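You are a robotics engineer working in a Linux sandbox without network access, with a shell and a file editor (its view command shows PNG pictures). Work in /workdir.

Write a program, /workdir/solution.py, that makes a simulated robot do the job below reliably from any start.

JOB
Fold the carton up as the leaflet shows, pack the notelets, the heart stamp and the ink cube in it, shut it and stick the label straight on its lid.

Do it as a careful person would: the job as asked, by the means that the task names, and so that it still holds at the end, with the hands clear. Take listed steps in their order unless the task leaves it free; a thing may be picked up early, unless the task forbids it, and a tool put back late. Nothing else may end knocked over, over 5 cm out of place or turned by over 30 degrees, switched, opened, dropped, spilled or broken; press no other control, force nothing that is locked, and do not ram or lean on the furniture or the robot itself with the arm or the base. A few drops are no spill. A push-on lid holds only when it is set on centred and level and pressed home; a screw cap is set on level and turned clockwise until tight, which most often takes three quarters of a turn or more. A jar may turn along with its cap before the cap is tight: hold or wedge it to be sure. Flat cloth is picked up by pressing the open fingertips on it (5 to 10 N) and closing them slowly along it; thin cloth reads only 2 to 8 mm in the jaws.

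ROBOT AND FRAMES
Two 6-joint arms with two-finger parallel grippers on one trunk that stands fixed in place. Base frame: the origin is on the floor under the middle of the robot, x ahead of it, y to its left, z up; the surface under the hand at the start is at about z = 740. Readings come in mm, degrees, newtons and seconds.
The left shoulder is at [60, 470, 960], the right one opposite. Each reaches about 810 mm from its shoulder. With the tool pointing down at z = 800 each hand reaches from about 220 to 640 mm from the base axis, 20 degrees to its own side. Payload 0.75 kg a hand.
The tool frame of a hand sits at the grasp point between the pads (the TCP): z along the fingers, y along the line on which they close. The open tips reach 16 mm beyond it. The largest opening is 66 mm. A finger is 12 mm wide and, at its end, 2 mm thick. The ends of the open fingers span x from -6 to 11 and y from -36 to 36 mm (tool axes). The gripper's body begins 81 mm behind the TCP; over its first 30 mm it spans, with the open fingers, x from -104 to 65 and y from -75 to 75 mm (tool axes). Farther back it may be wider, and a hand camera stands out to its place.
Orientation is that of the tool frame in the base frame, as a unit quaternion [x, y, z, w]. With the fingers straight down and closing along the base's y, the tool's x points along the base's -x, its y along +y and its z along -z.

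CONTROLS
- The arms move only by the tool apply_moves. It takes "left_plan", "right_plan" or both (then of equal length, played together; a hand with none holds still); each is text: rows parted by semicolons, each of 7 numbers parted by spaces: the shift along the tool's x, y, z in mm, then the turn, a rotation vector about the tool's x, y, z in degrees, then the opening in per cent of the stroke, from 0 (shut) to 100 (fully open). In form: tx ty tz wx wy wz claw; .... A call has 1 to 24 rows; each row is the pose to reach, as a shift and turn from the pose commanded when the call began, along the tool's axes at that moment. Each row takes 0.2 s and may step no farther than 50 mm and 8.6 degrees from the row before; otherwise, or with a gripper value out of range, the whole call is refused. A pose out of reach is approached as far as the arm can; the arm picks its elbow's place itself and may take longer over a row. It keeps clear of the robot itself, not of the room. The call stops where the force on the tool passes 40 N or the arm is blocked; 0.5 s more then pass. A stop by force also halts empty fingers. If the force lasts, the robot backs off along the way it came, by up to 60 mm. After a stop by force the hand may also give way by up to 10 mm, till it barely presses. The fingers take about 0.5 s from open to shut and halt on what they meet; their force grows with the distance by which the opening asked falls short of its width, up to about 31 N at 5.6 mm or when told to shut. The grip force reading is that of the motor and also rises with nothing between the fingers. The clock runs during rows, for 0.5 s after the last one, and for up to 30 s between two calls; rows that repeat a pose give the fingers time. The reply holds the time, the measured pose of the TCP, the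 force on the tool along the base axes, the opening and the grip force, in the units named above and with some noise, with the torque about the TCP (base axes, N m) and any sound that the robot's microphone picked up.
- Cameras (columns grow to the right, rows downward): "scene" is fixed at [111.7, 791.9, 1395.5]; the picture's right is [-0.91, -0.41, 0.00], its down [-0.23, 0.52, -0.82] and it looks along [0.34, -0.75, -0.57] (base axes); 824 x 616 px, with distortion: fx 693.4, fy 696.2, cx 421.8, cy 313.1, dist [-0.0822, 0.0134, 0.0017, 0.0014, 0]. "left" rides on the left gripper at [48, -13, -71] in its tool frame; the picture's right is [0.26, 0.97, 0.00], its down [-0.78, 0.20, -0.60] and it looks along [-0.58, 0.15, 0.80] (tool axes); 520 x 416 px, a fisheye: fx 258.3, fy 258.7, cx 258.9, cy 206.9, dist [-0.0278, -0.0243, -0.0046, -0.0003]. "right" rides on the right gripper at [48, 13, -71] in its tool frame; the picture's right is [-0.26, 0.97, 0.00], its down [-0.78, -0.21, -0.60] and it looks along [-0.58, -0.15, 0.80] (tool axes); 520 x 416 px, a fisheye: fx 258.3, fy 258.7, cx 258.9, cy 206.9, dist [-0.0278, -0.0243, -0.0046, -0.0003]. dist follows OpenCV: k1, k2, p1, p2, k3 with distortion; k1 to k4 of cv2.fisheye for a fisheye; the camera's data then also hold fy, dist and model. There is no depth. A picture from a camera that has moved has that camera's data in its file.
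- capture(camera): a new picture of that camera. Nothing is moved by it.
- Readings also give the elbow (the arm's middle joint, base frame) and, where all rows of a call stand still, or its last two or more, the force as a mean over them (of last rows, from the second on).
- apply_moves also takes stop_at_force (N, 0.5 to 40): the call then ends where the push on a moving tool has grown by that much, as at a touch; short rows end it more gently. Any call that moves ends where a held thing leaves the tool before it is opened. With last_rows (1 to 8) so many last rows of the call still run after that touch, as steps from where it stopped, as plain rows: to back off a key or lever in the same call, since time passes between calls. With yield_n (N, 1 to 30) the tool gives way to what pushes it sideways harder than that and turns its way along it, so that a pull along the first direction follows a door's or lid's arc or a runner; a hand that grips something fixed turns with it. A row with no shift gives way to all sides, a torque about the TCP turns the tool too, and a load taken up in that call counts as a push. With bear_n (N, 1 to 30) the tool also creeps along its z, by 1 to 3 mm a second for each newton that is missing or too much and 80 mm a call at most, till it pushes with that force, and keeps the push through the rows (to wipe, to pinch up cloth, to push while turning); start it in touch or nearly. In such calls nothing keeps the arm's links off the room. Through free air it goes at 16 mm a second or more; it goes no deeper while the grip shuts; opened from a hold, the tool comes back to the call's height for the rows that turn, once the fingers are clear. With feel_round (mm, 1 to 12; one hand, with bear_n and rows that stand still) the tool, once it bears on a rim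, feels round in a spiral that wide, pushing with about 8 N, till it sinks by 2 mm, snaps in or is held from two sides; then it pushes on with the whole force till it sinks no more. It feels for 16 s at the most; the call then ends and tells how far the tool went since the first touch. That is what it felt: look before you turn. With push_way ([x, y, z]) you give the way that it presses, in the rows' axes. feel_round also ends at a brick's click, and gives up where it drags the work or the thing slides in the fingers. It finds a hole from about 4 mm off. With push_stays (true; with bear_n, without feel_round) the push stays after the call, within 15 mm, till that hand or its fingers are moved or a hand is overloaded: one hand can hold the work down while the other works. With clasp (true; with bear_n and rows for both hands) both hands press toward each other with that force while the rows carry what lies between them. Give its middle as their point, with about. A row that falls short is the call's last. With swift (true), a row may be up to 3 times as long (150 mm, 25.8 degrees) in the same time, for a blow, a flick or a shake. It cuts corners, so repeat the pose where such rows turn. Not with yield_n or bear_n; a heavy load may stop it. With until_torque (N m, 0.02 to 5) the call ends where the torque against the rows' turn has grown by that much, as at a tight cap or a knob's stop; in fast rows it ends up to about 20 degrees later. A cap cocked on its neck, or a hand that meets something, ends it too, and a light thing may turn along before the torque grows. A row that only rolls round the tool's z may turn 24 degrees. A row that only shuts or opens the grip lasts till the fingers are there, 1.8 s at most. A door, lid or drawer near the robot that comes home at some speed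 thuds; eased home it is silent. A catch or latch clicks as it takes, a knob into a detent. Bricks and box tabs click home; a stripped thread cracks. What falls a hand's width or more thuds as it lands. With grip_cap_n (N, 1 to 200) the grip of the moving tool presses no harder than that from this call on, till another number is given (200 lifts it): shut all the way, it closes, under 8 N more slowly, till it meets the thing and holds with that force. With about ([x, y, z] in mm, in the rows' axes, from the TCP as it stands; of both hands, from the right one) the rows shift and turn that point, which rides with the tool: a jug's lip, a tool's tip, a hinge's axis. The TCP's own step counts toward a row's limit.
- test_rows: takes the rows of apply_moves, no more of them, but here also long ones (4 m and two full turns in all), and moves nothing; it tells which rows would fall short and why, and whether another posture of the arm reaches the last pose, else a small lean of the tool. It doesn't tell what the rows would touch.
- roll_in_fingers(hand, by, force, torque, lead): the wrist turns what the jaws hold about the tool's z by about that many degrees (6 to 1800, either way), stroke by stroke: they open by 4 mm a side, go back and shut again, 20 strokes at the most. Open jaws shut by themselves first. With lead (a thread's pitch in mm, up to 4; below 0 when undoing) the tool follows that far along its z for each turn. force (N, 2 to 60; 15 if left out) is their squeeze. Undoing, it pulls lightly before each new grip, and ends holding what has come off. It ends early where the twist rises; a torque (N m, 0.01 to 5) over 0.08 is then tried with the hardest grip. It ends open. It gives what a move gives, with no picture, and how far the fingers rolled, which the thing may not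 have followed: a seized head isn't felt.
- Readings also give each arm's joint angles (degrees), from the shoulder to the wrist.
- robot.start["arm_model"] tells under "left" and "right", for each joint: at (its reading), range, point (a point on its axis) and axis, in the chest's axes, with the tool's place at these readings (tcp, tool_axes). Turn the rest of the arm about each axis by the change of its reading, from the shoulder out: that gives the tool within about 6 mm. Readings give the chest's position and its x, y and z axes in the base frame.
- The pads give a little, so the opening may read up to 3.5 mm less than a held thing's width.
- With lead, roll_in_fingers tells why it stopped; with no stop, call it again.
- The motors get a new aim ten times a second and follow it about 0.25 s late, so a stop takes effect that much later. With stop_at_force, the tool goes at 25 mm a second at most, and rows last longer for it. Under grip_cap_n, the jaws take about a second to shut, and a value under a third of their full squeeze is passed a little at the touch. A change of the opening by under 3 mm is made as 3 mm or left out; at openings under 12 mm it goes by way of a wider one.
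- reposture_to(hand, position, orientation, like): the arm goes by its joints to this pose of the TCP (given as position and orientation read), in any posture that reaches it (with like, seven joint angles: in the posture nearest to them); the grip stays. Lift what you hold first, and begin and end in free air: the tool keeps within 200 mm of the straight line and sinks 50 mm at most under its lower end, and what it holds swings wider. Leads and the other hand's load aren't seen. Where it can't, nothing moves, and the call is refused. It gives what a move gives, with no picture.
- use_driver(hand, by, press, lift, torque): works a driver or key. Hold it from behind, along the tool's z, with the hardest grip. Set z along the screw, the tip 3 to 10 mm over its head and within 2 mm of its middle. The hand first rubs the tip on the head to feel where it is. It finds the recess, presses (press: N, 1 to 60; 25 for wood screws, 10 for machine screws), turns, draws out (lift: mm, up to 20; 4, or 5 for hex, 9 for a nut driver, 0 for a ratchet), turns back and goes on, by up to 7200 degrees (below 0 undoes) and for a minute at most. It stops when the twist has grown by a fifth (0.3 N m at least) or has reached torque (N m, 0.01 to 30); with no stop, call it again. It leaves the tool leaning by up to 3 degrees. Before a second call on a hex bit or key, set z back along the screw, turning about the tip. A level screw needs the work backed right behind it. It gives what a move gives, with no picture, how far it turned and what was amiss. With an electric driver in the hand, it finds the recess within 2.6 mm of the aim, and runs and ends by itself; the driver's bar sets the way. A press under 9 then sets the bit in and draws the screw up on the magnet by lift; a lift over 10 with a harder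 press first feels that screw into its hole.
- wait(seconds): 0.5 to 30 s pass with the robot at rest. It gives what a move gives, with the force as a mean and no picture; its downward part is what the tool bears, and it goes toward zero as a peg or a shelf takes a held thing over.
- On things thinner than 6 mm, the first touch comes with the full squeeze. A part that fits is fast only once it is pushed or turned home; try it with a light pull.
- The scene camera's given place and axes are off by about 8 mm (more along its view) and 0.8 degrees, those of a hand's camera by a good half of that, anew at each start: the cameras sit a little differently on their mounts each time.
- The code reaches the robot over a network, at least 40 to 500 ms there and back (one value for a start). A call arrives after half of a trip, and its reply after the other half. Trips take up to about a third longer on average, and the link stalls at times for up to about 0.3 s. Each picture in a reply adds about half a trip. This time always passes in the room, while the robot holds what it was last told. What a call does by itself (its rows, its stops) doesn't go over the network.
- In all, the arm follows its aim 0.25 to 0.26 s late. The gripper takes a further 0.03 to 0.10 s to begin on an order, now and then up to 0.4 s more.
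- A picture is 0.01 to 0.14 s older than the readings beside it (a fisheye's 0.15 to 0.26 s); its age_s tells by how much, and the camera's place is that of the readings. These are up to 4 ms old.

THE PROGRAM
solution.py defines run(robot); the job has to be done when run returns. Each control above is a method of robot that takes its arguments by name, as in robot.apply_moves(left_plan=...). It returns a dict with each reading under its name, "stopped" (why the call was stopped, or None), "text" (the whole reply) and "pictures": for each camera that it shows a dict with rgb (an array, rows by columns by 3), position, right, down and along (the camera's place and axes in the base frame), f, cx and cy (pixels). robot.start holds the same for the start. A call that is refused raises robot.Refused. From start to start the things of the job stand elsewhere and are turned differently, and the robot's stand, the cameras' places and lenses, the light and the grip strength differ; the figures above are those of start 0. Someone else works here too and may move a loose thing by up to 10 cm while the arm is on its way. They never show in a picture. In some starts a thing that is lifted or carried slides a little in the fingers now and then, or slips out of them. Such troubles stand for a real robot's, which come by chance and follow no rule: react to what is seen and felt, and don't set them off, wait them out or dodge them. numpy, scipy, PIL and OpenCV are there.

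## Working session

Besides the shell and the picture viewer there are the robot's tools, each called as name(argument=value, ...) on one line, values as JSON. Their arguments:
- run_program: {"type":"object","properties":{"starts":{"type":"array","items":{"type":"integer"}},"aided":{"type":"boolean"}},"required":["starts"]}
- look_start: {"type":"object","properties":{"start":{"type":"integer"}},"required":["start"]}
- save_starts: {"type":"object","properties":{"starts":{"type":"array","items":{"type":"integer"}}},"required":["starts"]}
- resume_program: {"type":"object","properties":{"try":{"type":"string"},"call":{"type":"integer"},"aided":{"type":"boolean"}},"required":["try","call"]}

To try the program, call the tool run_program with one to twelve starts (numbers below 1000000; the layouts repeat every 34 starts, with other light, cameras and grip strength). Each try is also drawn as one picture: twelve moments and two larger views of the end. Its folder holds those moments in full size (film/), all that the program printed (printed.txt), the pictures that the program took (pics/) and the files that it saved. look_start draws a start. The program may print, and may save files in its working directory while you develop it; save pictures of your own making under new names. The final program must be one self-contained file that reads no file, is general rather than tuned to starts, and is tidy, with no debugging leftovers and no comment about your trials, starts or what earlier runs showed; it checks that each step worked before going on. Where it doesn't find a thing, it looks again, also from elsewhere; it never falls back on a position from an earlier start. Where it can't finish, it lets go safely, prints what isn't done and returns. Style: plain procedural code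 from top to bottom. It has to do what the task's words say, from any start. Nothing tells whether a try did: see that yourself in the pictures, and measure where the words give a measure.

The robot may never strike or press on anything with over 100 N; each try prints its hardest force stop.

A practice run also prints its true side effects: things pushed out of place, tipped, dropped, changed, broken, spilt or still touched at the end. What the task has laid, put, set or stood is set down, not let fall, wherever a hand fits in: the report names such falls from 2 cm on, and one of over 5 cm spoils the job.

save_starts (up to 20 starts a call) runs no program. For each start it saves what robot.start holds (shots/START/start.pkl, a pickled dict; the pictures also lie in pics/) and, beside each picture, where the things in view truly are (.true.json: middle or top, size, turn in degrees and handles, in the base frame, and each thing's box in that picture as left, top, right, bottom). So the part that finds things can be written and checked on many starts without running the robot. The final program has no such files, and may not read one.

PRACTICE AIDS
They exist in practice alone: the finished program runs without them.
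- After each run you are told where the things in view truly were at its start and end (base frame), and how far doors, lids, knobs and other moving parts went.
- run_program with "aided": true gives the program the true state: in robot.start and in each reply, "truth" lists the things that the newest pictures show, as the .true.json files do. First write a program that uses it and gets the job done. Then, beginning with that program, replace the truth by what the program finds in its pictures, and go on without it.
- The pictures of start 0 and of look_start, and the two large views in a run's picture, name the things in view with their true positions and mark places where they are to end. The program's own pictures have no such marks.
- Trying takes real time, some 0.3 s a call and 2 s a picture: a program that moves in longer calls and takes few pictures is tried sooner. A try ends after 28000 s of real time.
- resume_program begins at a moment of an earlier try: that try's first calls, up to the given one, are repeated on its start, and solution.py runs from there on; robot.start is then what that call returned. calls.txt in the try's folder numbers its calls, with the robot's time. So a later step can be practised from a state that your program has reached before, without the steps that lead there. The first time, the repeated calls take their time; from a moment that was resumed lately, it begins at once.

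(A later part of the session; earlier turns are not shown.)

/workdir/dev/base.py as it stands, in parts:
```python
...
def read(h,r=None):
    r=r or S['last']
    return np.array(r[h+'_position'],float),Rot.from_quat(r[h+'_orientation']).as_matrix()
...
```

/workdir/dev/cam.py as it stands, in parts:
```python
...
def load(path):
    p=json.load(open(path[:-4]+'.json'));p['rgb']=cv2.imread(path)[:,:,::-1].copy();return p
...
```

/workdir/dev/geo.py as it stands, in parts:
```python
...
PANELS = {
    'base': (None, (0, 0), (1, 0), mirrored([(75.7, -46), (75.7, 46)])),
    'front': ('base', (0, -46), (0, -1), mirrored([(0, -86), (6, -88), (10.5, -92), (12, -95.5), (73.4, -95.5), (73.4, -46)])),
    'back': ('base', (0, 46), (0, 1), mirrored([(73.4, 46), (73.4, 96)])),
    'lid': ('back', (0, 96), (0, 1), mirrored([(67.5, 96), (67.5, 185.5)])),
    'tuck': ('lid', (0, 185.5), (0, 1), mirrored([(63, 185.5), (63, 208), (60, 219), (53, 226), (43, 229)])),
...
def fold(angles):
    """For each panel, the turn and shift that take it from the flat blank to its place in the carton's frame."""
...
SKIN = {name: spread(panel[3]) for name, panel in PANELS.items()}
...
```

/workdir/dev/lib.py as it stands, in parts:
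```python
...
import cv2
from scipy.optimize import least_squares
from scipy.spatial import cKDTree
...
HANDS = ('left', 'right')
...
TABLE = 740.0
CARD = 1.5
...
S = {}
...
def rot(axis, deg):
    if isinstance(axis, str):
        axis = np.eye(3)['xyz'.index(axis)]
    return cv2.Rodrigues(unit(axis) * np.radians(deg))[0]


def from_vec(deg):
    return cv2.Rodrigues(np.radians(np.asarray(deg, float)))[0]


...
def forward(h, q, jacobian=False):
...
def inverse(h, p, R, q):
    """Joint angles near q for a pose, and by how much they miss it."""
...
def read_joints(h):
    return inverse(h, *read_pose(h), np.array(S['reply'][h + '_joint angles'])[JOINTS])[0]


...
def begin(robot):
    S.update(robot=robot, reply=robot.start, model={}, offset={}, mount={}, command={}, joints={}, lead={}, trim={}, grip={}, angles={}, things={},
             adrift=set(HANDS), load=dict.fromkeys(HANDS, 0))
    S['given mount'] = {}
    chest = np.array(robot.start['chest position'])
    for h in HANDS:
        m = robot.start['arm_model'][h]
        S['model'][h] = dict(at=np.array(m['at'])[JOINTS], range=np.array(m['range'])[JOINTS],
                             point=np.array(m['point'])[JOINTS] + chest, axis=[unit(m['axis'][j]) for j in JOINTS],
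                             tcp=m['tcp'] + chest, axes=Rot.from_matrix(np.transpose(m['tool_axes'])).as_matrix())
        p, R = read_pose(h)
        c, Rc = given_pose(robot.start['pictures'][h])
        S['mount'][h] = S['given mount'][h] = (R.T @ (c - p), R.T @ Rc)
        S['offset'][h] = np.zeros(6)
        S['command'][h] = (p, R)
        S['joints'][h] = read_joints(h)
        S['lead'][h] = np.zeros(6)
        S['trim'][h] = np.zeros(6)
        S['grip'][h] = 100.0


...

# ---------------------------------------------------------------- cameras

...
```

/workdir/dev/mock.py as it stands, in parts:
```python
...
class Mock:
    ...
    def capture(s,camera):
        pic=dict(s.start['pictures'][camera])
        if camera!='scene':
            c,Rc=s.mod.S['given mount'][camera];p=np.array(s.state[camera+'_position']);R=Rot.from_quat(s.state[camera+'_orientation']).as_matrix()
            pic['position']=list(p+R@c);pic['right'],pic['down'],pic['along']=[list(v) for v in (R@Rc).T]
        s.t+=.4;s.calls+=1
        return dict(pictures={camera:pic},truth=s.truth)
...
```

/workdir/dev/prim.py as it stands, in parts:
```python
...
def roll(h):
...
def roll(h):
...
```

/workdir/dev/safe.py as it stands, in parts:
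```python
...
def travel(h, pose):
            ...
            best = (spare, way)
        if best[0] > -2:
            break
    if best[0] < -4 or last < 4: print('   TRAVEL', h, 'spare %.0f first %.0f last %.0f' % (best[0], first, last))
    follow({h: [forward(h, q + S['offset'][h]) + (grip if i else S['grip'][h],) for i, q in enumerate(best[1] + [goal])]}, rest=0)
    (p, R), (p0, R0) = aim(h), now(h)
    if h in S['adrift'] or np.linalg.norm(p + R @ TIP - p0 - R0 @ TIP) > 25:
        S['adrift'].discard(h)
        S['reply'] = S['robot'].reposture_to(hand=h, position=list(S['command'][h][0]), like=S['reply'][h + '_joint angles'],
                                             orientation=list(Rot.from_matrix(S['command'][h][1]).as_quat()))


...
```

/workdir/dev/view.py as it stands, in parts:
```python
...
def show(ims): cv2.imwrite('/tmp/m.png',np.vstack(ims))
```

View /tmp/m.png

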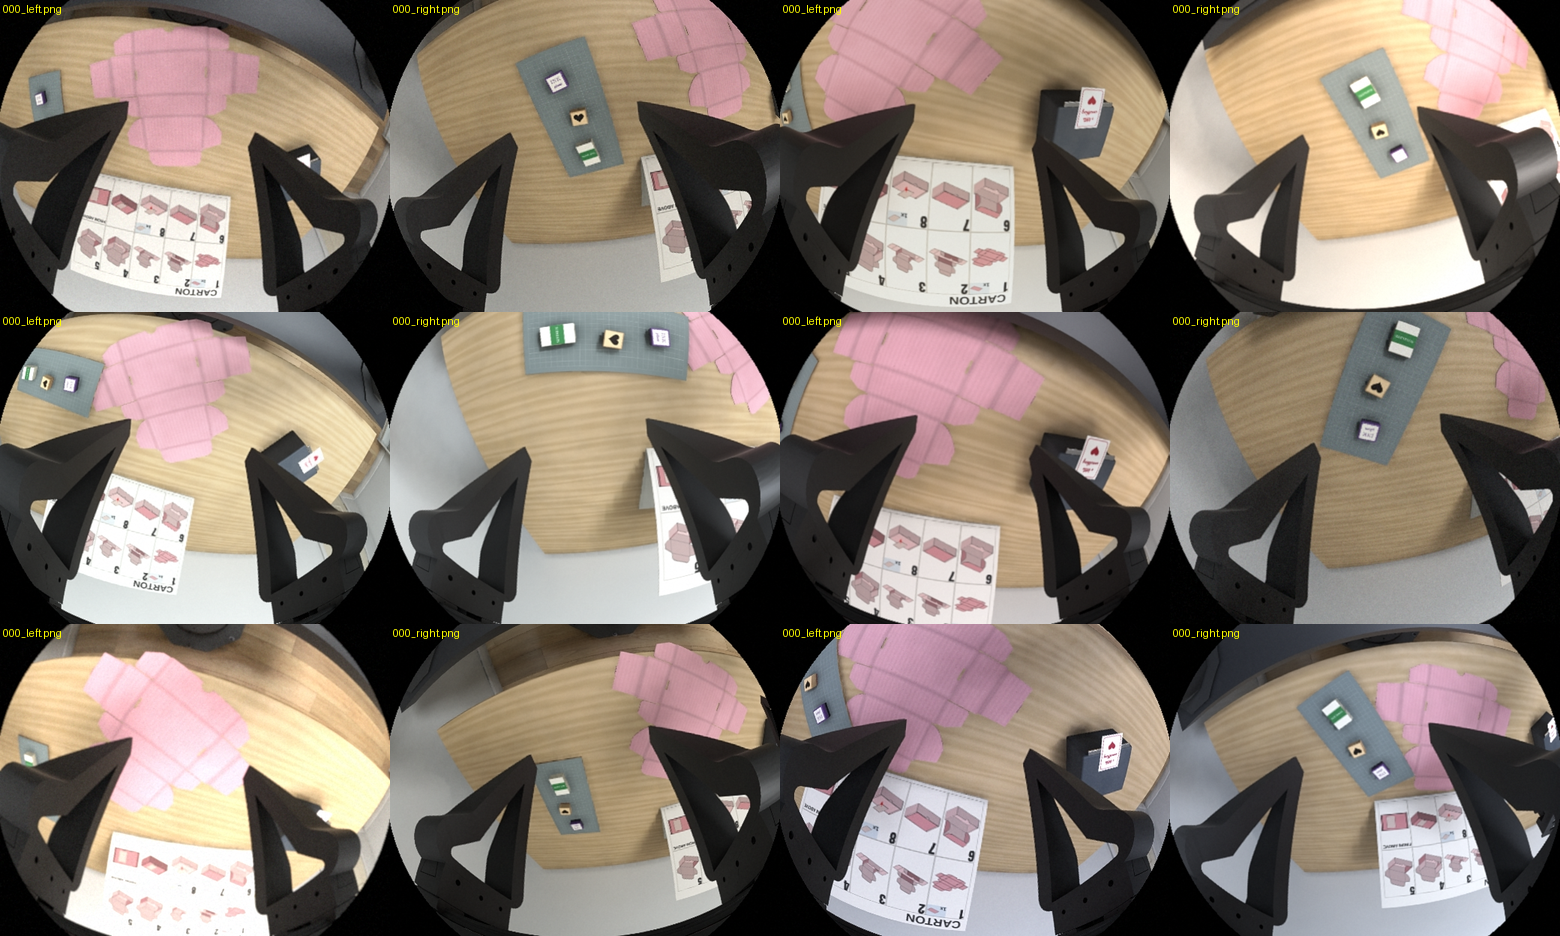

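```bash
cd /workdir; python3 - <<'E'
import pickle,cv2,numpy as np
ims=[]
for f in '035/w1 035/e2 035/e4 038/r_up 038/l_up 049/r_in 053/l_wing 053/tuck'.split():
    r,t=f.split('/');d=pickle.load(open(f'runs/{r}_start11/seen_{t}.pkl','rb'))
    for p in d['pics']:
        im=p['rgb'][:330,20:500,::-1].copy();cv2.putText(im,f+' '+p['hand'],(5,15),0,.5,(0,255,255));ims.append(im)
ims=ims[:12]
cv2.imwrite('/tmp/m.png',np.vstack([np.hstack(ims[i:i+4]) for i in range(0,12,4)]))
E
```

```text
(no output)
```

View /tmp/m.png

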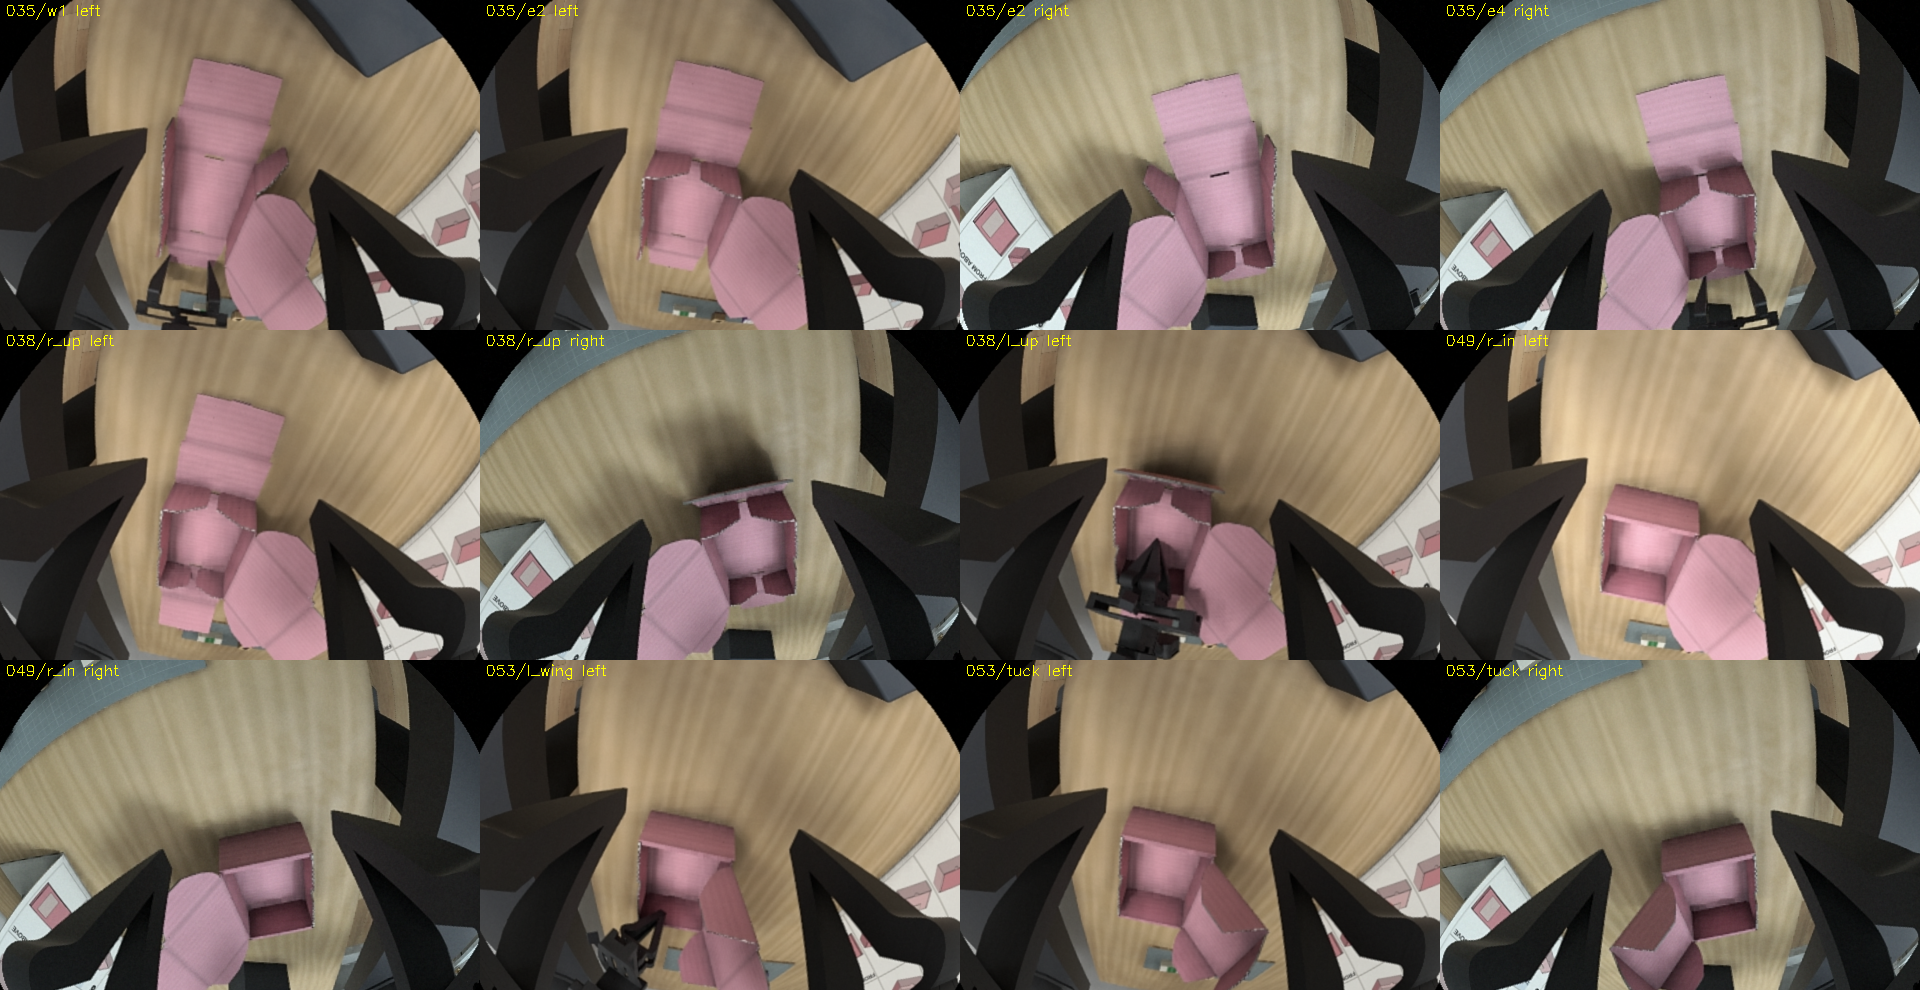

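```bash
mkdir -p /workdir/f; cd /workdir/f; python3 - <<'E'
s=open('../dev/lib.py').read()
i=s.index('# ---------------------------------------------------------------- cameras')
a=s[:i].replace('from scipy.optimize import least_squares','from scipy.optimize import least_squares, minimize')
open('a.py','w').write(a.rstrip()+'\n')
open('b.py','w').write('\n'+open('../dev/geo.py').read()+'\n'+open('../dev/safe.py').read())
E
cat > c.py <<'E'


# ---------------------------------------------------------------- cameras

def given_pose(pic):
    return np.array(pic['position'], float), Rot.from_matrix(np.transpose([pic['right'], pic['down'], pic['along']])).as_matrix()


def project(pic, points, pose=None):
    """Pixels of base-frame points in a hand camera's fisheye picture."""
    c, R = pose or pic['pose']
    X, k = (points - c) @ R, pic['dist']
    r = np.hypot(X[..., 0], X[..., 1]) + 1e-9
    t = np.minimum(np.arctan2(r, X[..., 2]), 1.35)
    s = t * (1 + t ** 2 * (k[0] + t ** 2 * (k[1] + t ** 2 * (k[2] + t ** 2 * k[3])))) / r
    return np.stack([pic['f'] * X[..., 0] * s + pic['cx'], pic['fy'] * X[..., 1] * s + pic['cy']], -1)


def on_level(pic, pixels, z):
    """The points at height z that these pixels show."""
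    d = (np.asarray(pixels, float) - [pic['cx'], pic['cy']]) / [pic['f'], pic['fy']]
    r, k = np.linalg.norm(d, axis=-1, keepdims=True) + 1e-9, pic['dist']
    angles = np.linspace(0, 1.35, 200)
    t = np.interp(r, angles * np.polyval([k[3], k[2], k[1], k[0], 1], angles ** 2), angles)
    c, R = pic['pose']
    rays = np.concatenate([d / r * np.sin(t), np.cos(t)], -1) @ R.T
    return c + rays * (z - c[2]) / np.minimum(rays[..., 2:], -0.05)


def sample(image, pixels, outside=0):
    pixels = pixels.astype('float32')
    return cv2.remap(image, pixels[..., 0], pixels[..., 1], cv2.INTER_LINEAR, borderValue=outside)


def camera_pose(h, q, offset=None, mount=None):
    p, R = forward(h, q + (S['offset'][h] if offset is None else offset))
    c, Rc = mount or S['mount'][h]
    return p + R @ c, R @ Rc


def look(h):
    """A picture from a hand that has come to rest."""
    pic = dict(S['robot'].capture(camera=h)['pictures'][h], hand=h)
    c, Rc = given_pose(pic)
    c0, R0 = S['given mount'][h]
    R = Rc @ R0.T
    pic['q'] = inverse(h, c - R @ c0, R, S['joints'][h])[0]
    pic['pose'] = camera_pose(h, pic['q'])
    return shade(pic)


def shade(pic):
    """Add to a picture how pink and how light each pixel is, where it shows card, and where the dark hands may hide something."""
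    r, g, b = cv2.split(cv2.GaussianBlur(pic['rgb'].astype('float32'), (0, 0), 0.7))
    total = r + g + b + 30
    pic['pink'], pic['light'] = (b + 0.35 * r - 1.35 * g) / total, np.log(total)
    dark = ((r - np.minimum(g, b) < 0.06 * total) & (total < 270)) | (total < 90)
    dark = cv2.morphologyEx(dark.astype('uint8'), cv2.MORPH_OPEN, np.ones((5, 5)))
    pic['hidden'] = cv2.dilate(dark, np.ones((3, 3))).astype('float32')
    wood = (pic['hidden'] == 0) & (g - b > 0.03 * total)
    level = np.median(pic['pink'][wood]) if wood.sum() > 2000 else -0.05
    pic['card'] = ((pic['pink'] > level + 0.065) & (r - g > 0.025 * total)).astype('float32')
    pic['small'] = [cv2.resize(m, None, fx=0.25, fy=0.25, interpolation=cv2.INTER_AREA) for m in (pic['card'] * (1 - pic['hidden']), 1 - pic['hidden'])]
    return pic


# ---------------------------------------------------------------- following the carton in pictures

def line_points(corners, step):
    """Points along the sides of an outline, and the way that each side runs."""
    points, ways = [], []
    corners = np.array(corners, float)
    for a, b in zip(corners, np.roll(corners, -1, 0)):
        length = np.linalg.norm(b - a)
        n = int(round(length / step))
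        points += [a + t * (b - a) for t in (np.arange(n) + 0.5) / max(n, 1)]
        ways += [(b - a) / length] * n
    return np.array(points), np.array(ways)


def edge_table():
    """For points on all edges of the flat blank: the place, the edge's way, the panel, and whether it is that panel's crease."""
    rows = []
    for i, name in enumerate(NAMES):
        for point, way in zip(*line_points(PANELS[name][3], 5)):
            creases = [n for n in NAMES[1:] if name in (n, PANELS[n][0]) and abs((point - PANELS[n][1]) @ PANELS[n][2]) < 0.1
                       and cv2.pointPolygonTest(np.float32(PANELS[n][3]), tuple(point), True) > -0.1]
            if creases in ([], [name]):
                rows.append([*point, CARD / 2, *way, 0, i, len(creases)])
    rows = np.array(rows)
    return rows[:, :3], rows[:, 3:6], rows[:, 6].astype(int), rows[:, 7] > 0


def panel_map():
    """The number of the panel, from 1, at each half millimetre of the flat blank."""
    image = np.zeros((1000, 1000), 'uint8')
    for i, name in enumerate(NAMES):
        cv2.fillPoly(image, [np.round(2 * np.array(PANELS[name][3]) + 500).astype('int32')], i + 1)
    return image


def carried_by(hinge, name):
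    return name is not None and (name == hinge or carried_by(hinge, PANELS[name][0]))


NAMES = list(PANELS)
EDGE_POINT, EDGE_WAY, EDGE_PANEL, EDGE_CREASE = edge_table()
PANEL_MAP = panel_map()
CARRIES = np.array([[carried_by(hinge, name) for name in NAMES] for hinge in NAMES])
RINGS = [np.array([(*(a + t * (b - a)), CARD / 2) for a, b in zip(c, np.roll(c, -1, 0)) for t in np.arange(0, 1, 30 / (np.linalg.norm(b - a) + 1))])
         for c in (np.array(panel[3], float) for panel in PANELS.values())]


def placed(place, angles):
    """The turns and shifts that take each panel from the flat blank to the base frame."""
    origin, M = frame(place)
    turns, shifts = zip(*map(fold(angles).get, NAMES))
    return M @ np.array(turns), np.array(shifts) @ M.T + origin


def cast(eye, points, turns, shifts):
    """For the rays from the eye through the points: how far before each point a panel is met (-inf if none is)."""
    start = np.einsum('pi,pij->pj', eye - shifts, turns)[:, None]
    ways = (points - eye) @ turns
    t = (CARD / 2 - start[..., 2]) / (ways[..., 2] + 1e-9)
    spot = np.clip(2 * (start[..., :2] + t[..., None] * ways[..., :2]) + 500.5, 0, 999).astype(int)
    met = (PANEL_MAP[spot[..., 1], spot[..., 0]] == np.arange(1, len(NAMES) + 1)[:, None]) & (t > 0)
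    return np.where(met, 1 - t, -np.inf).max(0) * np.linalg.norm(points - eye, axis=1)


def find_edges(pic, place, angles, reach, panels):
    """Search across each visible edge of these panels: its number, point, pixel, normal, the edge found (pixels off) and its strength."""
    turns, shifts = placed(place, angles)
    bent = np.array([abs(angles.get(name, 0)) > 30 for name in NAMES])
    index = np.flatnonzero(panels[EDGE_PANEL] & (bent[EDGE_PANEL] | ~EDGE_CREASE))
    eye, panel = pic['pose'][0], EDGE_PANEL[index]
    points = np.einsum('nij,nj->ni', turns[panel], EDGE_POINT[index]) + shifts[panel]
    ways = np.einsum('nij,nj->ni', turns[panel], EDGE_WAY[index])
    across = np.cross(points - eye, ways)
    slant = np.linalg.norm(across, axis=1, keepdims=True)
    across *= 3 / slant
    seen = (cast(eye, points, turns, shifts) < 2) & (slant[:, 0] > 0.3 * np.linalg.norm(points - eye, axis=1))
    side = np.isfinite(cast(eye, points - across, turns, shifts)) * 1.0 - np.isfinite(cast(eye, points + across, turns, shifts))
    pixels = project(pic, points)
    normals = (project(pic, points + ways) - pixels)[:, ::-1] * [1, -1]
    normals *= np.sign(((project(pic, points + across) - pixels) * normals).sum(1, keepdims=True)) / (np.linalg.norm(normals, axis=1, keepdims=True) + 1e-9)
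    s = np.arange(-reach - 3, reach + 3.1, 0.5)
    line = pixels[:, None] + s[:, None] * normals[:, None]
    hidden = cv2.dilate(sample(pic['hidden'], line, 1), np.ones((1, 11)))[:, 6:-6] > 0.2
    fall, step = [cv2.filter2D(sample(pic[key], line), -1, np.r_[np.ones(4), 0, -np.ones(4)][None] / 4)[:, 6:-6] for key in ('pink', 'light')]
    within = cv2.blur(sample(pic['card'], line), (13, 1))[:, 6:-6] > 0.6
    strength = np.where(side[:, None] != 0, side[:, None] * fall / 0.05, within * abs(step) / 0.14) * ~hidden
    best = (np.tanh(strength / 2) * (1 - 0.4 * (s[6:-6] / reach) ** 2)).argmax(1)
    keep = seen & ~hidden[:, hidden.shape[1] // 2]
    return [v[keep] for v in (index, points, pixels, normals, s[6:-6][best], np.clip(strength[np.arange(len(best)), best], 0, 1))]


def overlap(pic, place, angles):
    """How well the carton's outline covers the card in a picture, from 0 to 1."""
    card, valid = pic['small']
    drawn = np.zeros(card.shape, 'uint8')
    for ring, R, t in zip(RINGS, *placed(place, angles)):
        cv2.fillPoly(drawn, [np.round(4 * project(pic, ring @ R.T + t) - 6).astype('int32')], 1, shift=4)
    both = (drawn * card).sum()
    return both / ((drawn * valid).sum() + card.sum() - both + 1)


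def search_place(pic, angles, near=None):
    """Find the carton anywhere in a picture; returns its place and how well it fits."""
    count, labels, stats, _ = cv2.connectedComponentsWithStats((pic['small'][0] > 0.5).astype('uint8'))
    if count < 2:
        return None, 0
    spots = on_level(pic, np.argwhere(labels == 1 + stats[1:, 4].argmax())[:, ::-1] * 4 + 1.5, TABLE + 10)[:, :2]
    middle = np.vstack([SKIN[name] @ R.T + t for name, R, t in zip(NAMES, *placed((0, 0, 0), angles))]).mean(0)
    yaws = np.arange(-180, 180, 20) if near is None else near[2] + np.arange(-45, 46, 15)
    guesses = [np.r_[np.median(spots, 0) - (rot('z', yaw) @ middle)[:2], yaw] for yaw in yaws]
    guesses = sorted(guesses, key=lambda g: -overlap(pic, g, angles))[:3] + ([] if near is None else [near])
    fits = [minimize(lambda x: -overlap(pic, x, angles), g, method='Nelder-Mead',
                     options=dict(initial_simplex=g + np.vstack([np.zeros(3), np.diag([25, 25, 10])]), xatol=1.5, fatol=1, maxfev=70)) for g in guesses]
    best = min(fits, key=lambda fit: fit.fun)
    return best.x, -best.fun


def fit_carton(pics, place, angles, panels, reaches, loose=()):
    """Move the place and the hinges' angles until the edges of these panels lie on those in the pictures."""
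    x0 = np.r_[place, [angles.get(name, 0.0) for name in NAMES[1:]]]
    x = x0.copy()
    doubt = np.r_[20, 20, 10, [10 if name in loose else 2 if abs(angles.get(name, 0)) > 3 else 0.7 for name in NAMES[1:]]]
    for reach in reaches:
        angles = dict(zip(NAMES[1:], x[3:]))
        turns, shifts = placed(x[:3], angles)
        pivots = np.array([R @ [*PANELS[name][1], CARD / 2] + t for name, R, t in zip(NAMES, turns, shifts)])
        spins = np.array([R @ [PANELS[name][2][1], -PANELS[name][2][0], 0] for name, R in zip(NAMES, turns)])
        spins[0] = 0, 0, 1
        found = []
        for pic in pics:
            index, points, pixels, normals, off, strength = find_edges(pic, x[:3], angles, reach, panels)
            slope = np.stack([((project(pic, points + d) - pixels) * normals).sum(1) for d in np.eye(3)], 1)
            turn = (np.cross(spins[:, None], points - pivots[:, None]) * slope).sum(2) * CARRIES[:, EDGE_PANEL[index]]
            found.append(np.c_[slope[:, :2], np.radians(turn.T), off, strength])
        found = np.vstack(found)
        J, off, strength = found[:, :-2], found[:, -2], found[:, -1]
        move = np.zeros(len(x))
        for _ in range(5):
            weight = 0.25 * (strength > 0.4) * strength / (1 + ((off - J @ move) / max(1, reach / 3)) ** 2)
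            move = np.linalg.solve(J.T * weight @ J + np.diag(doubt ** -2.0), J.T * weight @ off + (x0 - x) / doubt ** 2)
        x += move
    good = (strength > 0.5) & (abs(off) < 2)
    return x[:3], dict(zip(NAMES[1:], x[3:])), good.sum() / max(len(good), 60)


def scan_hinge(pics, place, angles, hinge, low, high):
    """The angle of one hinge, within limits, at which its panels fit the pictures best."""
    def merit(angle):
        trial = {**angles, hinge: angle}
        edges = sum((find_edges(pic, place, trial, 1.5, CARRIES[NAMES.index(hinge)])[5] - 0.45).sum() for pic in pics)
        return edges + 60 * sum(overlap(pic, place, trial) for pic in pics) - abs(angle - angles.get(hinge, 0)) / 15
    return max(np.arange(low, high + 1, 2.5), key=merit)


def track(pics, place, angles, open_hinges):
    """The carton's place and angles from pictures; open_hinges gives limits for the angles that are not known well."""
    firm = ~CARRIES[[NAMES.index(name) for name in open_hinges]].any(0)
    place, angles, _ = fit_carton(pics, place, angles, firm, (12, 8, 4))
    for name, (low, high) in open_hinges.items():
        angles[name] = scan_hinge(pics, place, angles, name, low, high)
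    return fit_carton(pics, place, angles, np.ones(len(NAMES), bool), (7, 5, 3, 3), open_hinges)
E
cat >> b.py <<'E'


def frame(place):
    """Origin and axes of the carton (u to the right, v to the lid, z up) from x, y and yaw."""
    return np.array([place[0], place[1], TABLE]), rot('z', place[2])
E
cat > /workdir/f/off.py <<'E'
import pickle,glob,time,sys
exec(''.join(open('/workdir/f/'+f).read() for f in ('a.py','b.py','c.py')))
np.set_printoptions(precision=1,suppress=True,linewidth=220)
def draw(pic,place,angles,k=2):
    im=cv2.resize(pic['rgb'][...,::-1],None,fx=k,fy=k,interpolation=cv2.INTER_CUBIC)
    i,P,px,n,off,st=find_edges(pic,place,angles,3,np.ones(len(NAMES),bool))
    for p,o,s in zip(px,off,st): cv2.circle(im,tuple(int(round(v)) for v in (p+.5)*k-.5),1,(0,255,0) if s>.5 and abs(o)<2 else (255,0,0),-1)
    return im
def sheet(ims,cols):
    ims=list(ims)+[ims[0]*0]*(-len(ims)%cols)
    cv2.imwrite('/tmp/m.png',np.vstack([np.hstack(ims[i:i+cols]) for i in range(0,len(ims),cols)]))
E
cat > /workdir/f/t1.py <<'E'
exec(open('/workdir/f/off.py').read())
rng=np.random.default_rng(0);ims=[]
OPEN={'w1':['front','back','lid'],'e2':['left front ear','left back ear'],'e4':['right front ear','right back ear'],'r_up':['right outer'],'l_up':['left outer'],'r_in':['right top'],'l_wing':['lid','left wing'],'tuck':['lid','tuck'],'shut':['lid'],'packed':['lid']}
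for f in '035/w1 035/e2 035/e4 038/r_up 038/l_up 049/r_in 044/r_in 053/l_wing 053/tuck 054/packed 055/shut 056/shut'.split():
    r,t=f.split('/');d=pickle.load(open(f'/workdir/runs/{r}_start11/seen_{t}.pkl','rb'))
    for p in d['pics']:
        shade(p);A=dict(d['angles']);B={k:v+rng.normal()*1.5*(abs(v)>3) for k,v in A.items()};O={}
        for k in OPEN[t]:
            if t=='r_up' and p['hand']=='left': continue
            B[k]+=rng.uniform(-12,12);O[k]=(B[k]-25,B[k]+25)
        t0=time.time();pl,C,q=track([p],d['place']+rng.uniform(-1,1,3)*[6,6,3],B,O)
        print(f,p['hand'][0],'%.1fs q%.2f iou %.2f'%(time.time()-t0,q,overlap(p,pl,C)),pl-d['place'],' '.join('%s:%.0f%+.0f'%(k,A.get(k,0),C[k]-A.get(k,0)) for k in C if k in O or abs(C[k]-A.get(k,0))>3))
        ims.append(draw(p,pl,C)[80:640,200:840])
sheet([ims[i] for i in (0,2,5,6,13,19)],3)
E
python3 t1.py
```

```text
035/w1 l 0.3s q0.89 iou 0.87 [-0.9 -0.3 -0.7] front:89+2 back:89-1 lid:-35+3
035/e2 l 0.2s q0.87 iou 0.88 [-0.4  1.8 -0.2] back:90-7 lid:-35+4 left front ear:85+0 left back ear:87+0
035/e2 r 0.1s q0.93 iou 0.90 [ 1.7  0.7 -0.1] back:90-6 lid:-35+3 left front ear:85+6 left back ear:87+7
035/e4 r 0.2s q0.94 iou 0.91 [ 0.9 -0.1  0.1] lid:-35+3 right front ear:85+2 right back ear:85+2
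038/r_up l 0.0s q0.96 iou 0.88 [-0.4  1.3 -0.4] right back ear:87+3
038/r_up r 0.1s q0.92 iou 0.89 [ 1.5 -0.6 -0.3] right outer:44+2
038/l_up l 0.1s q0.85 iou 0.85 [-0.   1.3 -0.6] left outer:47+33
049/r_in l 0.1s q0.90 iou 0.89 [-0.5  0.9 -0.5] right top:88-7
049/r_in r 0.1s q0.91 iou 0.89 [ 1.3 -0.1 -0.2] left top:95-4 right top:88+9
044/r_in l 0.1s q0.93 iou 0.86 [-0.5  1.3 -0.2] right top:60-1
044/r_in r 0.1s q0.90 iou 0.89 [ 0.7 -0.4  0.2] left top:95-3 right top:60+3
053/l_wing l 0.2s q0.85 iou 0.83 [-1.  -1.8 -0.2] lid:-16+2 left wing:84+9
053/tuck l 0.2s q0.84 iou 0.83 [-0.3  1.   0.1] lid:-48+11 tuck:62+1 left front ear:89-4 left back ear:89-4 left inner:84-5 right top:87-3
053/tuck r 0.2s q0.92 iou 0.88 [1.  0.3 0.4] lid:-48+11 tuck:62+1
054/packed l 0.1s q0.88 iou 0.73 [-0.4  1.  -0.1] lid:-36+1
054/packed r 0.1s q0.93 iou 0.76 [ 1.8  0.3 -0. ] lid:-36-1 right top:87-5
055/shut l 0.1s q0.85 iou 0.63 [-1.2  0.5 -0.3] lid:54+1 tuck:53-3
055/shut r 0.1s q0.86 iou 0.64 [0.2 0.1 0. ] lid:54+0
056/shut l 0.1s q0.89 iou 0.50 [-0.4  0.5 -0.2] lid:92-7
056/shut r 0.1s q0.82 iou 0.45 [ 0.9 -0.4 -0.2] lid:92-4
```

View /tmp/m.png

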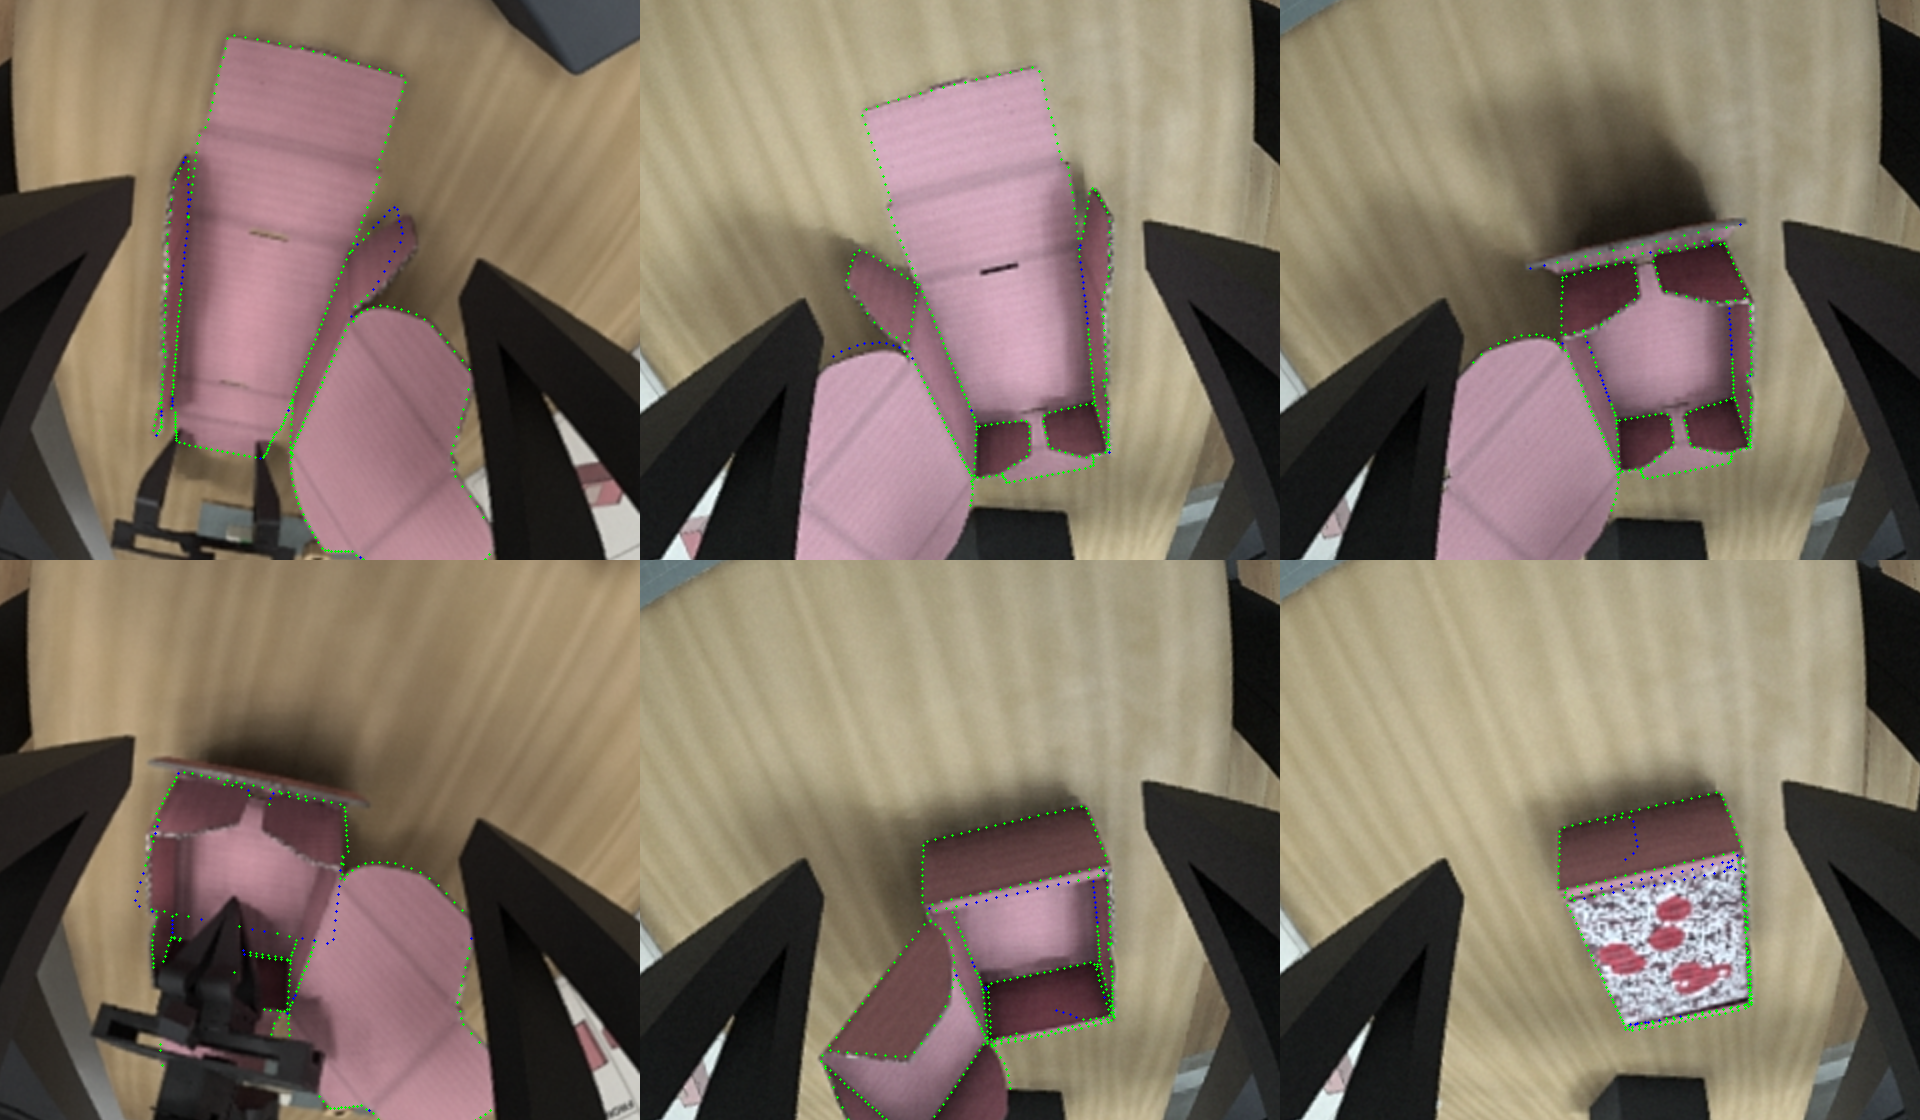

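```bash
cd /workdir/f; python3 - <<'E'
s=open('c.py').read()
s=s.replace("[5] - 0.45).sum() for pic in pics)\n        return edges + 60 *","[5] - 0.7).sum() for pic in pics)\n        return edges + 150 *")
s=s.replace('''    drawn = np.zeros(card.shape, 'uint8')
    for ring, R, t in zip(RINGS, *placed(place, angles)):
        cv2.fillPoly(drawn, [np.round(4 * project(pic, ring @ R.T + t) - 6).astype('int32')], 1, shift=4)
    both''','''    drawn, printed = np.zeros((2,) + card.shape, 'uint8')
    for name, ring, R, t in zip(NAMES, RINGS, *placed(place, angles)):
        corners = [np.round(4 * project(pic, ring @ R.T + t) - 6).astype('int32')]
        cv2.fillPoly(drawn, corners, 1, shift=4)
        if name == 'lid' and (pic['pose'][0] - t) @ R[:, 2] < 0:
            cv2.fillPoly(printed, corners, 1, shift=4)
    card, valid = card * (1 - printed), valid * (1 - printed)
    both''')
s+='''

def fit_rim(pic, place):
    """Fit the camera's pose to the flat blank's rim and keep the edges found with the picture; True if it fits."""
    origin, M = frame(place)
    for reach in (20, 14, 8, 4, 3):
        _, points, pixels, normals, off, strength = find_edges(pic, place, {}, reach, np.ones(len(NAMES), bool), rim_only=True)
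        points, pixels, normals = [v[strength > 0.6] for v in (points + [0, 0, 0.45], pixels + off[:, None] * normals, normals)]
        if len(points) < 70:
            return False
        c, R = pic['pose']

        def misses(x):
            return np.r_[((project(pic, points, (c + x[:3], from_vec(x[3:] / 2) @ R)) - pixels) * normals).sum(1), x * reach * 0.01]
        fit = least_squares(misses, np.zeros(6), loss='cauchy', f_scale=max(0.5, reach / 5))
        pic['pose'] = c + fit.x[:3], from_vec(fit.x[3:] / 2) @ R
    pic['rim'] = ((points - origin) @ M, pixels, normals)
    return np.median(abs(fit.fun[:-6])) < 0.7 and overlap(pic, place, {}) > 0.6


def calibrate(groups):
    """Fit the joints' offsets and the cameras' mounts to groups (place, pictures) of the flat blank; returns the places."""
    def unpack(x, h):
        c, R = S['given mount'][h]
        x = x[12 * HANDS.index(h):]
        return x[:6], (c + x[6:9], from_vec(x[9:12]) @ R)

    def misses(x):
        out = [x[:24] * np.tile([0.5] * 6 + [0.25] * 3 + [2.0] * 3, 2)]
        for place, (_, pics) in zip(x[24:].reshape(-1, 3), groups):
            origin, M = frame(place)
            for pic in pics:
                local, pixels, normals = pic['rim']
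                pose = camera_pose(pic['hand'], pic['q'], *unpack(x, pic['hand']))
                out.append(0.5 * ((project(pic, local @ M.T + origin, pose) - pixels) * normals).sum(1))
        return np.concatenate(out)
    x = least_squares(misses, np.concatenate([np.zeros(24)] + [place for place, _ in groups]), loss='soft_l1').x
    for h in HANDS:
        S['offset'][h], S['mount'][h] = unpack(x, h)
    return x[24:].reshape(-1, 3)
'''
s=s.replace("def find_edges(pic, place, angles, reach, panels):","def find_edges(pic, place, angles, reach, panels, rim_only=False):")
s=s.replace('''    keep = seen & ~hidden[:, hidden.shape[1] // 2]
    return [v[keep] for v in (index, points, pixels, normals, s[6:-6][best], np.clip(strength[np.arange(len(best)), best], 0, 1))]''',
'''    before, peak, after = [strength[np.arange(len(best)), np.clip(best + k, 0, len(s) - 13)] for k in (-1, 0, 1)]
    off = s[6:-6][best] + 0.5 * np.clip((after - before) / (2 * abs(2 * peak - before - after) + 1e-6), -1, 1)
    keep = seen & ~hidden[:, hidden.shape[1] // 2] & ((side != 0) | (not rim_only))
    return [v[keep] for v in (index, points, pixels, normals, off, np.clip(peak, 0, 1))]''')
open('c.py','w').write(s)
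E
python3 t1.py | grep -E "_up|shut|packed"; cat > t2.py <<'E'
exec(open('/workdir/f/off.py').read())
import types
T=pickle.load(open('/workdir/dev/truth.pkl','rb'));bad=[]
for n in range(34):
    st=pickle.load(open(f'/workdir/shots/{n}/start.pkl','rb'));begin(types.SimpleNamespace(start=st));c=T[n]['carton'];out='%2d'%n
    for h in HANDS:
        p=shade(dict(st['pictures'][h],hand=h,q=read_joints(h)));p['pose']=camera_pose(h,p['q'])
        t0=time.time();pl,iou=search_place(p,{})
        if pl is None: out+=' | none';continue
        d=pl-np.r_[c['centre'][:2],c['yaw']];d[2]=(d[2]+180)%360-180;ok=fit_rim(p,pl)
        out+=' | %s area %4d iou %.2f -> %.2f %d n%3d %s'%(h[0],p['small'][0].sum(),iou,overlap(p,pl,{}),ok,len(p.get('rim',[[]])[0]),d.round())
        if not ok and h=='left' or n in(26,3): bad.append(draw(p,pl,{},1));bad.append(np.uint8(np.dstack([p['card'],p['hidden'],p['card']])*255))
    print(out,'%.1fs'%(time.time()-t0))
sheet(bad[:12],4)
E
python3 t2.py
```

```text
038/r_up l 0.0s q0.94 iou 0.88 [-0.4  1.4 -0.4] right back ear:87+3
038/r_up r 0.1s q0.91 iou 0.90 [ 1.4 -1.5 -0.3] right outer:44+5
038/l_up l 0.1s q0.82 iou 0.85 [-0.   1.3 -0.7] left outer:47+34
054/packed l 0.1s q0.85 iou 0.73 [-0.2  0.9 -0. ] lid:-36+1
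054/packed r 0.1s q0.89 iou 0.76 [ 1.8  0.2 -0.1] lid:-36-1 right top:87-6
055/shut l 0.1s q0.80 iou 0.71 [-1.1  0.8 -0.2] lid:54+0 tuck:53-3
055/shut r 0.1s q0.86 iou 0.79 [ 0.2 -0.   0.1] lid:54+0
056/shut l 0.1s q0.87 iou 0.54 [-0.5  0.5 -0.2] lid:92-7
056/shut r 0.1s q0.80 iou 0.65 [ 1.  -0.3 -0.2] lid:92-4
 0 | l area 1907 iou 0.83 -> 0.82 1 n251 [15.  5. -1.] | r area 1115 iou 0.80 -> 0.79 1 n163 [23. -2. -5.] 0.2s
 1 | l area 2349 iou 0.85 -> 0.85 1 n223 [12. -2. -4.] | r area  607 iou 0.75 -> 0.78 0 n 80 [  68.    9. -131.] 0.3s
 2 | l area 2671 iou 0.85 -> 0.85 1 n247 [ 2. -4. -1.] | r area  480 iou 0.75 -> 0.74 1 n111 [-9. -2. -0.] 0.2s
 3 | l area 2127 iou 0.83 -> 0.83 1 n137 [-11. -23.   1.] | r area 1004 iou 0.73 -> 0.73 1 n158 [-3. -7.  0.] 0.2s
 4 | l area 1505 iou 0.73 -> 0.69 0 n 83 [  72.   15. -108.] | r area  517 iou 0.85 -> 0.82 1 n117 [-23.   8.   3.] 0.2s
 5 | l area 2034 iou 0.83 -> 0.82 1 n239 [-3.  8.  1.] | r area  447 iou 0.76 -> 0.77 0 n  0 [  19.   45. -122.] 0.3s
 6 | l area 2333 iou 0.88 -> 0.87 1 n257 [-14. -10.   1.] | r area 1401 iou 0.65 -> 0.61 0 n  0 [  3. -46.  50.] 0.2s
 7 | l area 1885 iou 0.85 -> 0.86 1 n258 [-13.  -3.  -3.] | r area 1015 iou 0.80 -> 0.79 1 n142 [10.  9. -1.] 0.2s
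 8 | l area 1679 iou 0.87 -> 0.87 1 n230 [ -9. -13.  -1.] | r area  494 iou 0.80 -> 0.76 1 n 91 [17. 29. -3.] 0.3s
 9 | l area 1420 iou 0.63 -> 0.65 0 n 87 [  5. -83. 107.] | r area  986 iou 0.78 -> 0.82 1 n178 [ -8. -17.   3.] 0.2s
10 | l area 2385 iou 0.73 -> 0.72 0 n 71 [  29.   30. -108.] | r area 1186 iou 0.76 -> 0.76 0 n  0 [  38.   57. -105.] 0.2s
11 | l area 2335 iou 0.72 -> 0.70 0 n 76 [ 38. -45. 111.] | r area 1166 iou 0.91 -> 0.90 1 n217 [18.  6. -0.] 0.2s
12 | l area 1954 iou 0.68 -> 0.67 0 n 80 [ 35. -30. 112.] | r area  747 iou 0.59 -> 0.60 0 n  0 [ 37. -49.  75.] 0.2s
13 | l area 2220 iou 0.88 -> 0.87 1 n218 [-10. -19.   1.] | r area 1090 iou 0.74 -> 0.74 1 n131 [ 3. -6. -1.] 0.2s
14 | l area 2253 iou 0.75 -> 0.77 0 n 78 [  83.   50. -116.] | r area 1100 iou 0.69 -> 0.68 0 n  0 [  48.   58. -111.] 0.2s
15 | l area 2253 iou 0.83 -> 0.83 1 n173 [11. -6.  0.] | r area 1000 iou 0.88 -> 0.86 1 n167 [-14. -12.   4.] 0.2s
16 | l area 1861 iou 0.89 -> 0.88 1 n259 [17. 11.  2.] | r area 1006 iou 0.74 -> 0.74 0 n 77 [ 27. -41.  31.] 0.3s
17 | l area 1651 iou 0.67 -> 0.67 0 n  0 [ 29. -59. 111.] | r area 1125 iou 0.80 -> 0.80 1 n186 [ 9. -8.  0.] 0.2s
18 | l area 1819 iou 0.86 -> 0.84 1 n226 [14.  2. -2.] | r area  808 iou 0.70 -> 0.68 0 n  0 [  39.   61. -109.] 0.2s
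19 | l area 1835 iou 0.85 -> 0.85 1 n187 [-19.  -4.  -3.] | r area  479 iou 0.63 -> 0.62 1 n102 [  3. -15.   1.] 0.2s
20 | l area 1970 iou 0.66 -> 0.70 0 n 89 [  5. -67.  93.] | r area  833 iou 0.87 -> 0.85 1 n155 [-19.  32.   4.] 0.2s
21 | l area 2381 iou 0.85 -> 0.85 1 n219 [-13. -18.   1.] | r area 1349 iou 0.83 -> 0.84 1 n168 [ 1. -8.  1.] 0.2s
22 | l area 2672 iou 0.84 -> 0.85 1 n175 [10.  2. -2.] | r area  409 iou 0.86 -> 0.85 1 n116 [ -6. -10.   2.] 0.2s
23 | l area 2608 iou 0.87 -> 0.86 1 n201 [  2. -19.   5.] | r area  874 iou 0.94 -> 0.94 1 n127 [-21.  -4.   1.] 0.2s
24 | l area  954 iou 0.69 -> 0.64 0 n 75 [  54.   23. -111.] | r area  673 iou 0.86 -> 0.89 1 n118 [-24. -28.   2.] 0.3s
25 | l area 1561 iou 0.71 -> 0.71 0 n 88 [  30.   20. -109.] | r area 1161 iou 0.77 -> 0.76 0 n  0 [  41.   48. -109.] 0.2s
26 | l area 1819 iou 0.64 -> 0.62 0 n  0 [ 24. -50. 110.] | r area 1108 iou 0.74 -> 0.70 0 n 79 [ -7. -43. 109.] 0.3s
27 | l area 2769 iou 0.73 -> 0.70 0 n 70 [  67.   36. -113.] | r area  419 iou 0.75 -> 0.81 0 n 80 [  67.   29. -133.] 0.2s
28 | l area 1856 iou 0.81 -> 0.82 1 n244 [-12. -10.   1.] | r area 1017 iou 0.91 -> 0.88 1 n207 [-8.  5.  1.] 0.2s
29 | l area 1022 iou 0.57 -> 0.55 0 n102 [  72.   53. -105.] | r area  523 iou 0.58 -> 0.54 0 n  0 [ 32.  64. -98.] 0.2s
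30 | l area 1861 iou 0.86 -> 0.85 1 n211 [ 5.  1. -2.] | r area 1279 iou 0.86 -> 0.85 1 n163 [ 4. -5.  1.] 0.2s
31 | l area 2256 iou 0.84 -> 0.84 1 n160 [-18.  -6.  -1.] | r area 1156 iou 0.64 -> 0.62 0 n 73 [ 37. -59. 102.] 0.2s
32 | l area 1789 iou 0.87 -> 0.86 1 n253 [-4. 12.  2.] | r area 1091 iou 0.79 -> 0.79 1 n151 [ 2. 24. -1.] 0.2s
33 | l area 2448 iou 0.81 -> 0.82 1 n224 [18. 13. -0.] | r area 1019 iou 0.89 -> 0.89 1 n178 [-8. -5. -0.] 0.2s
```

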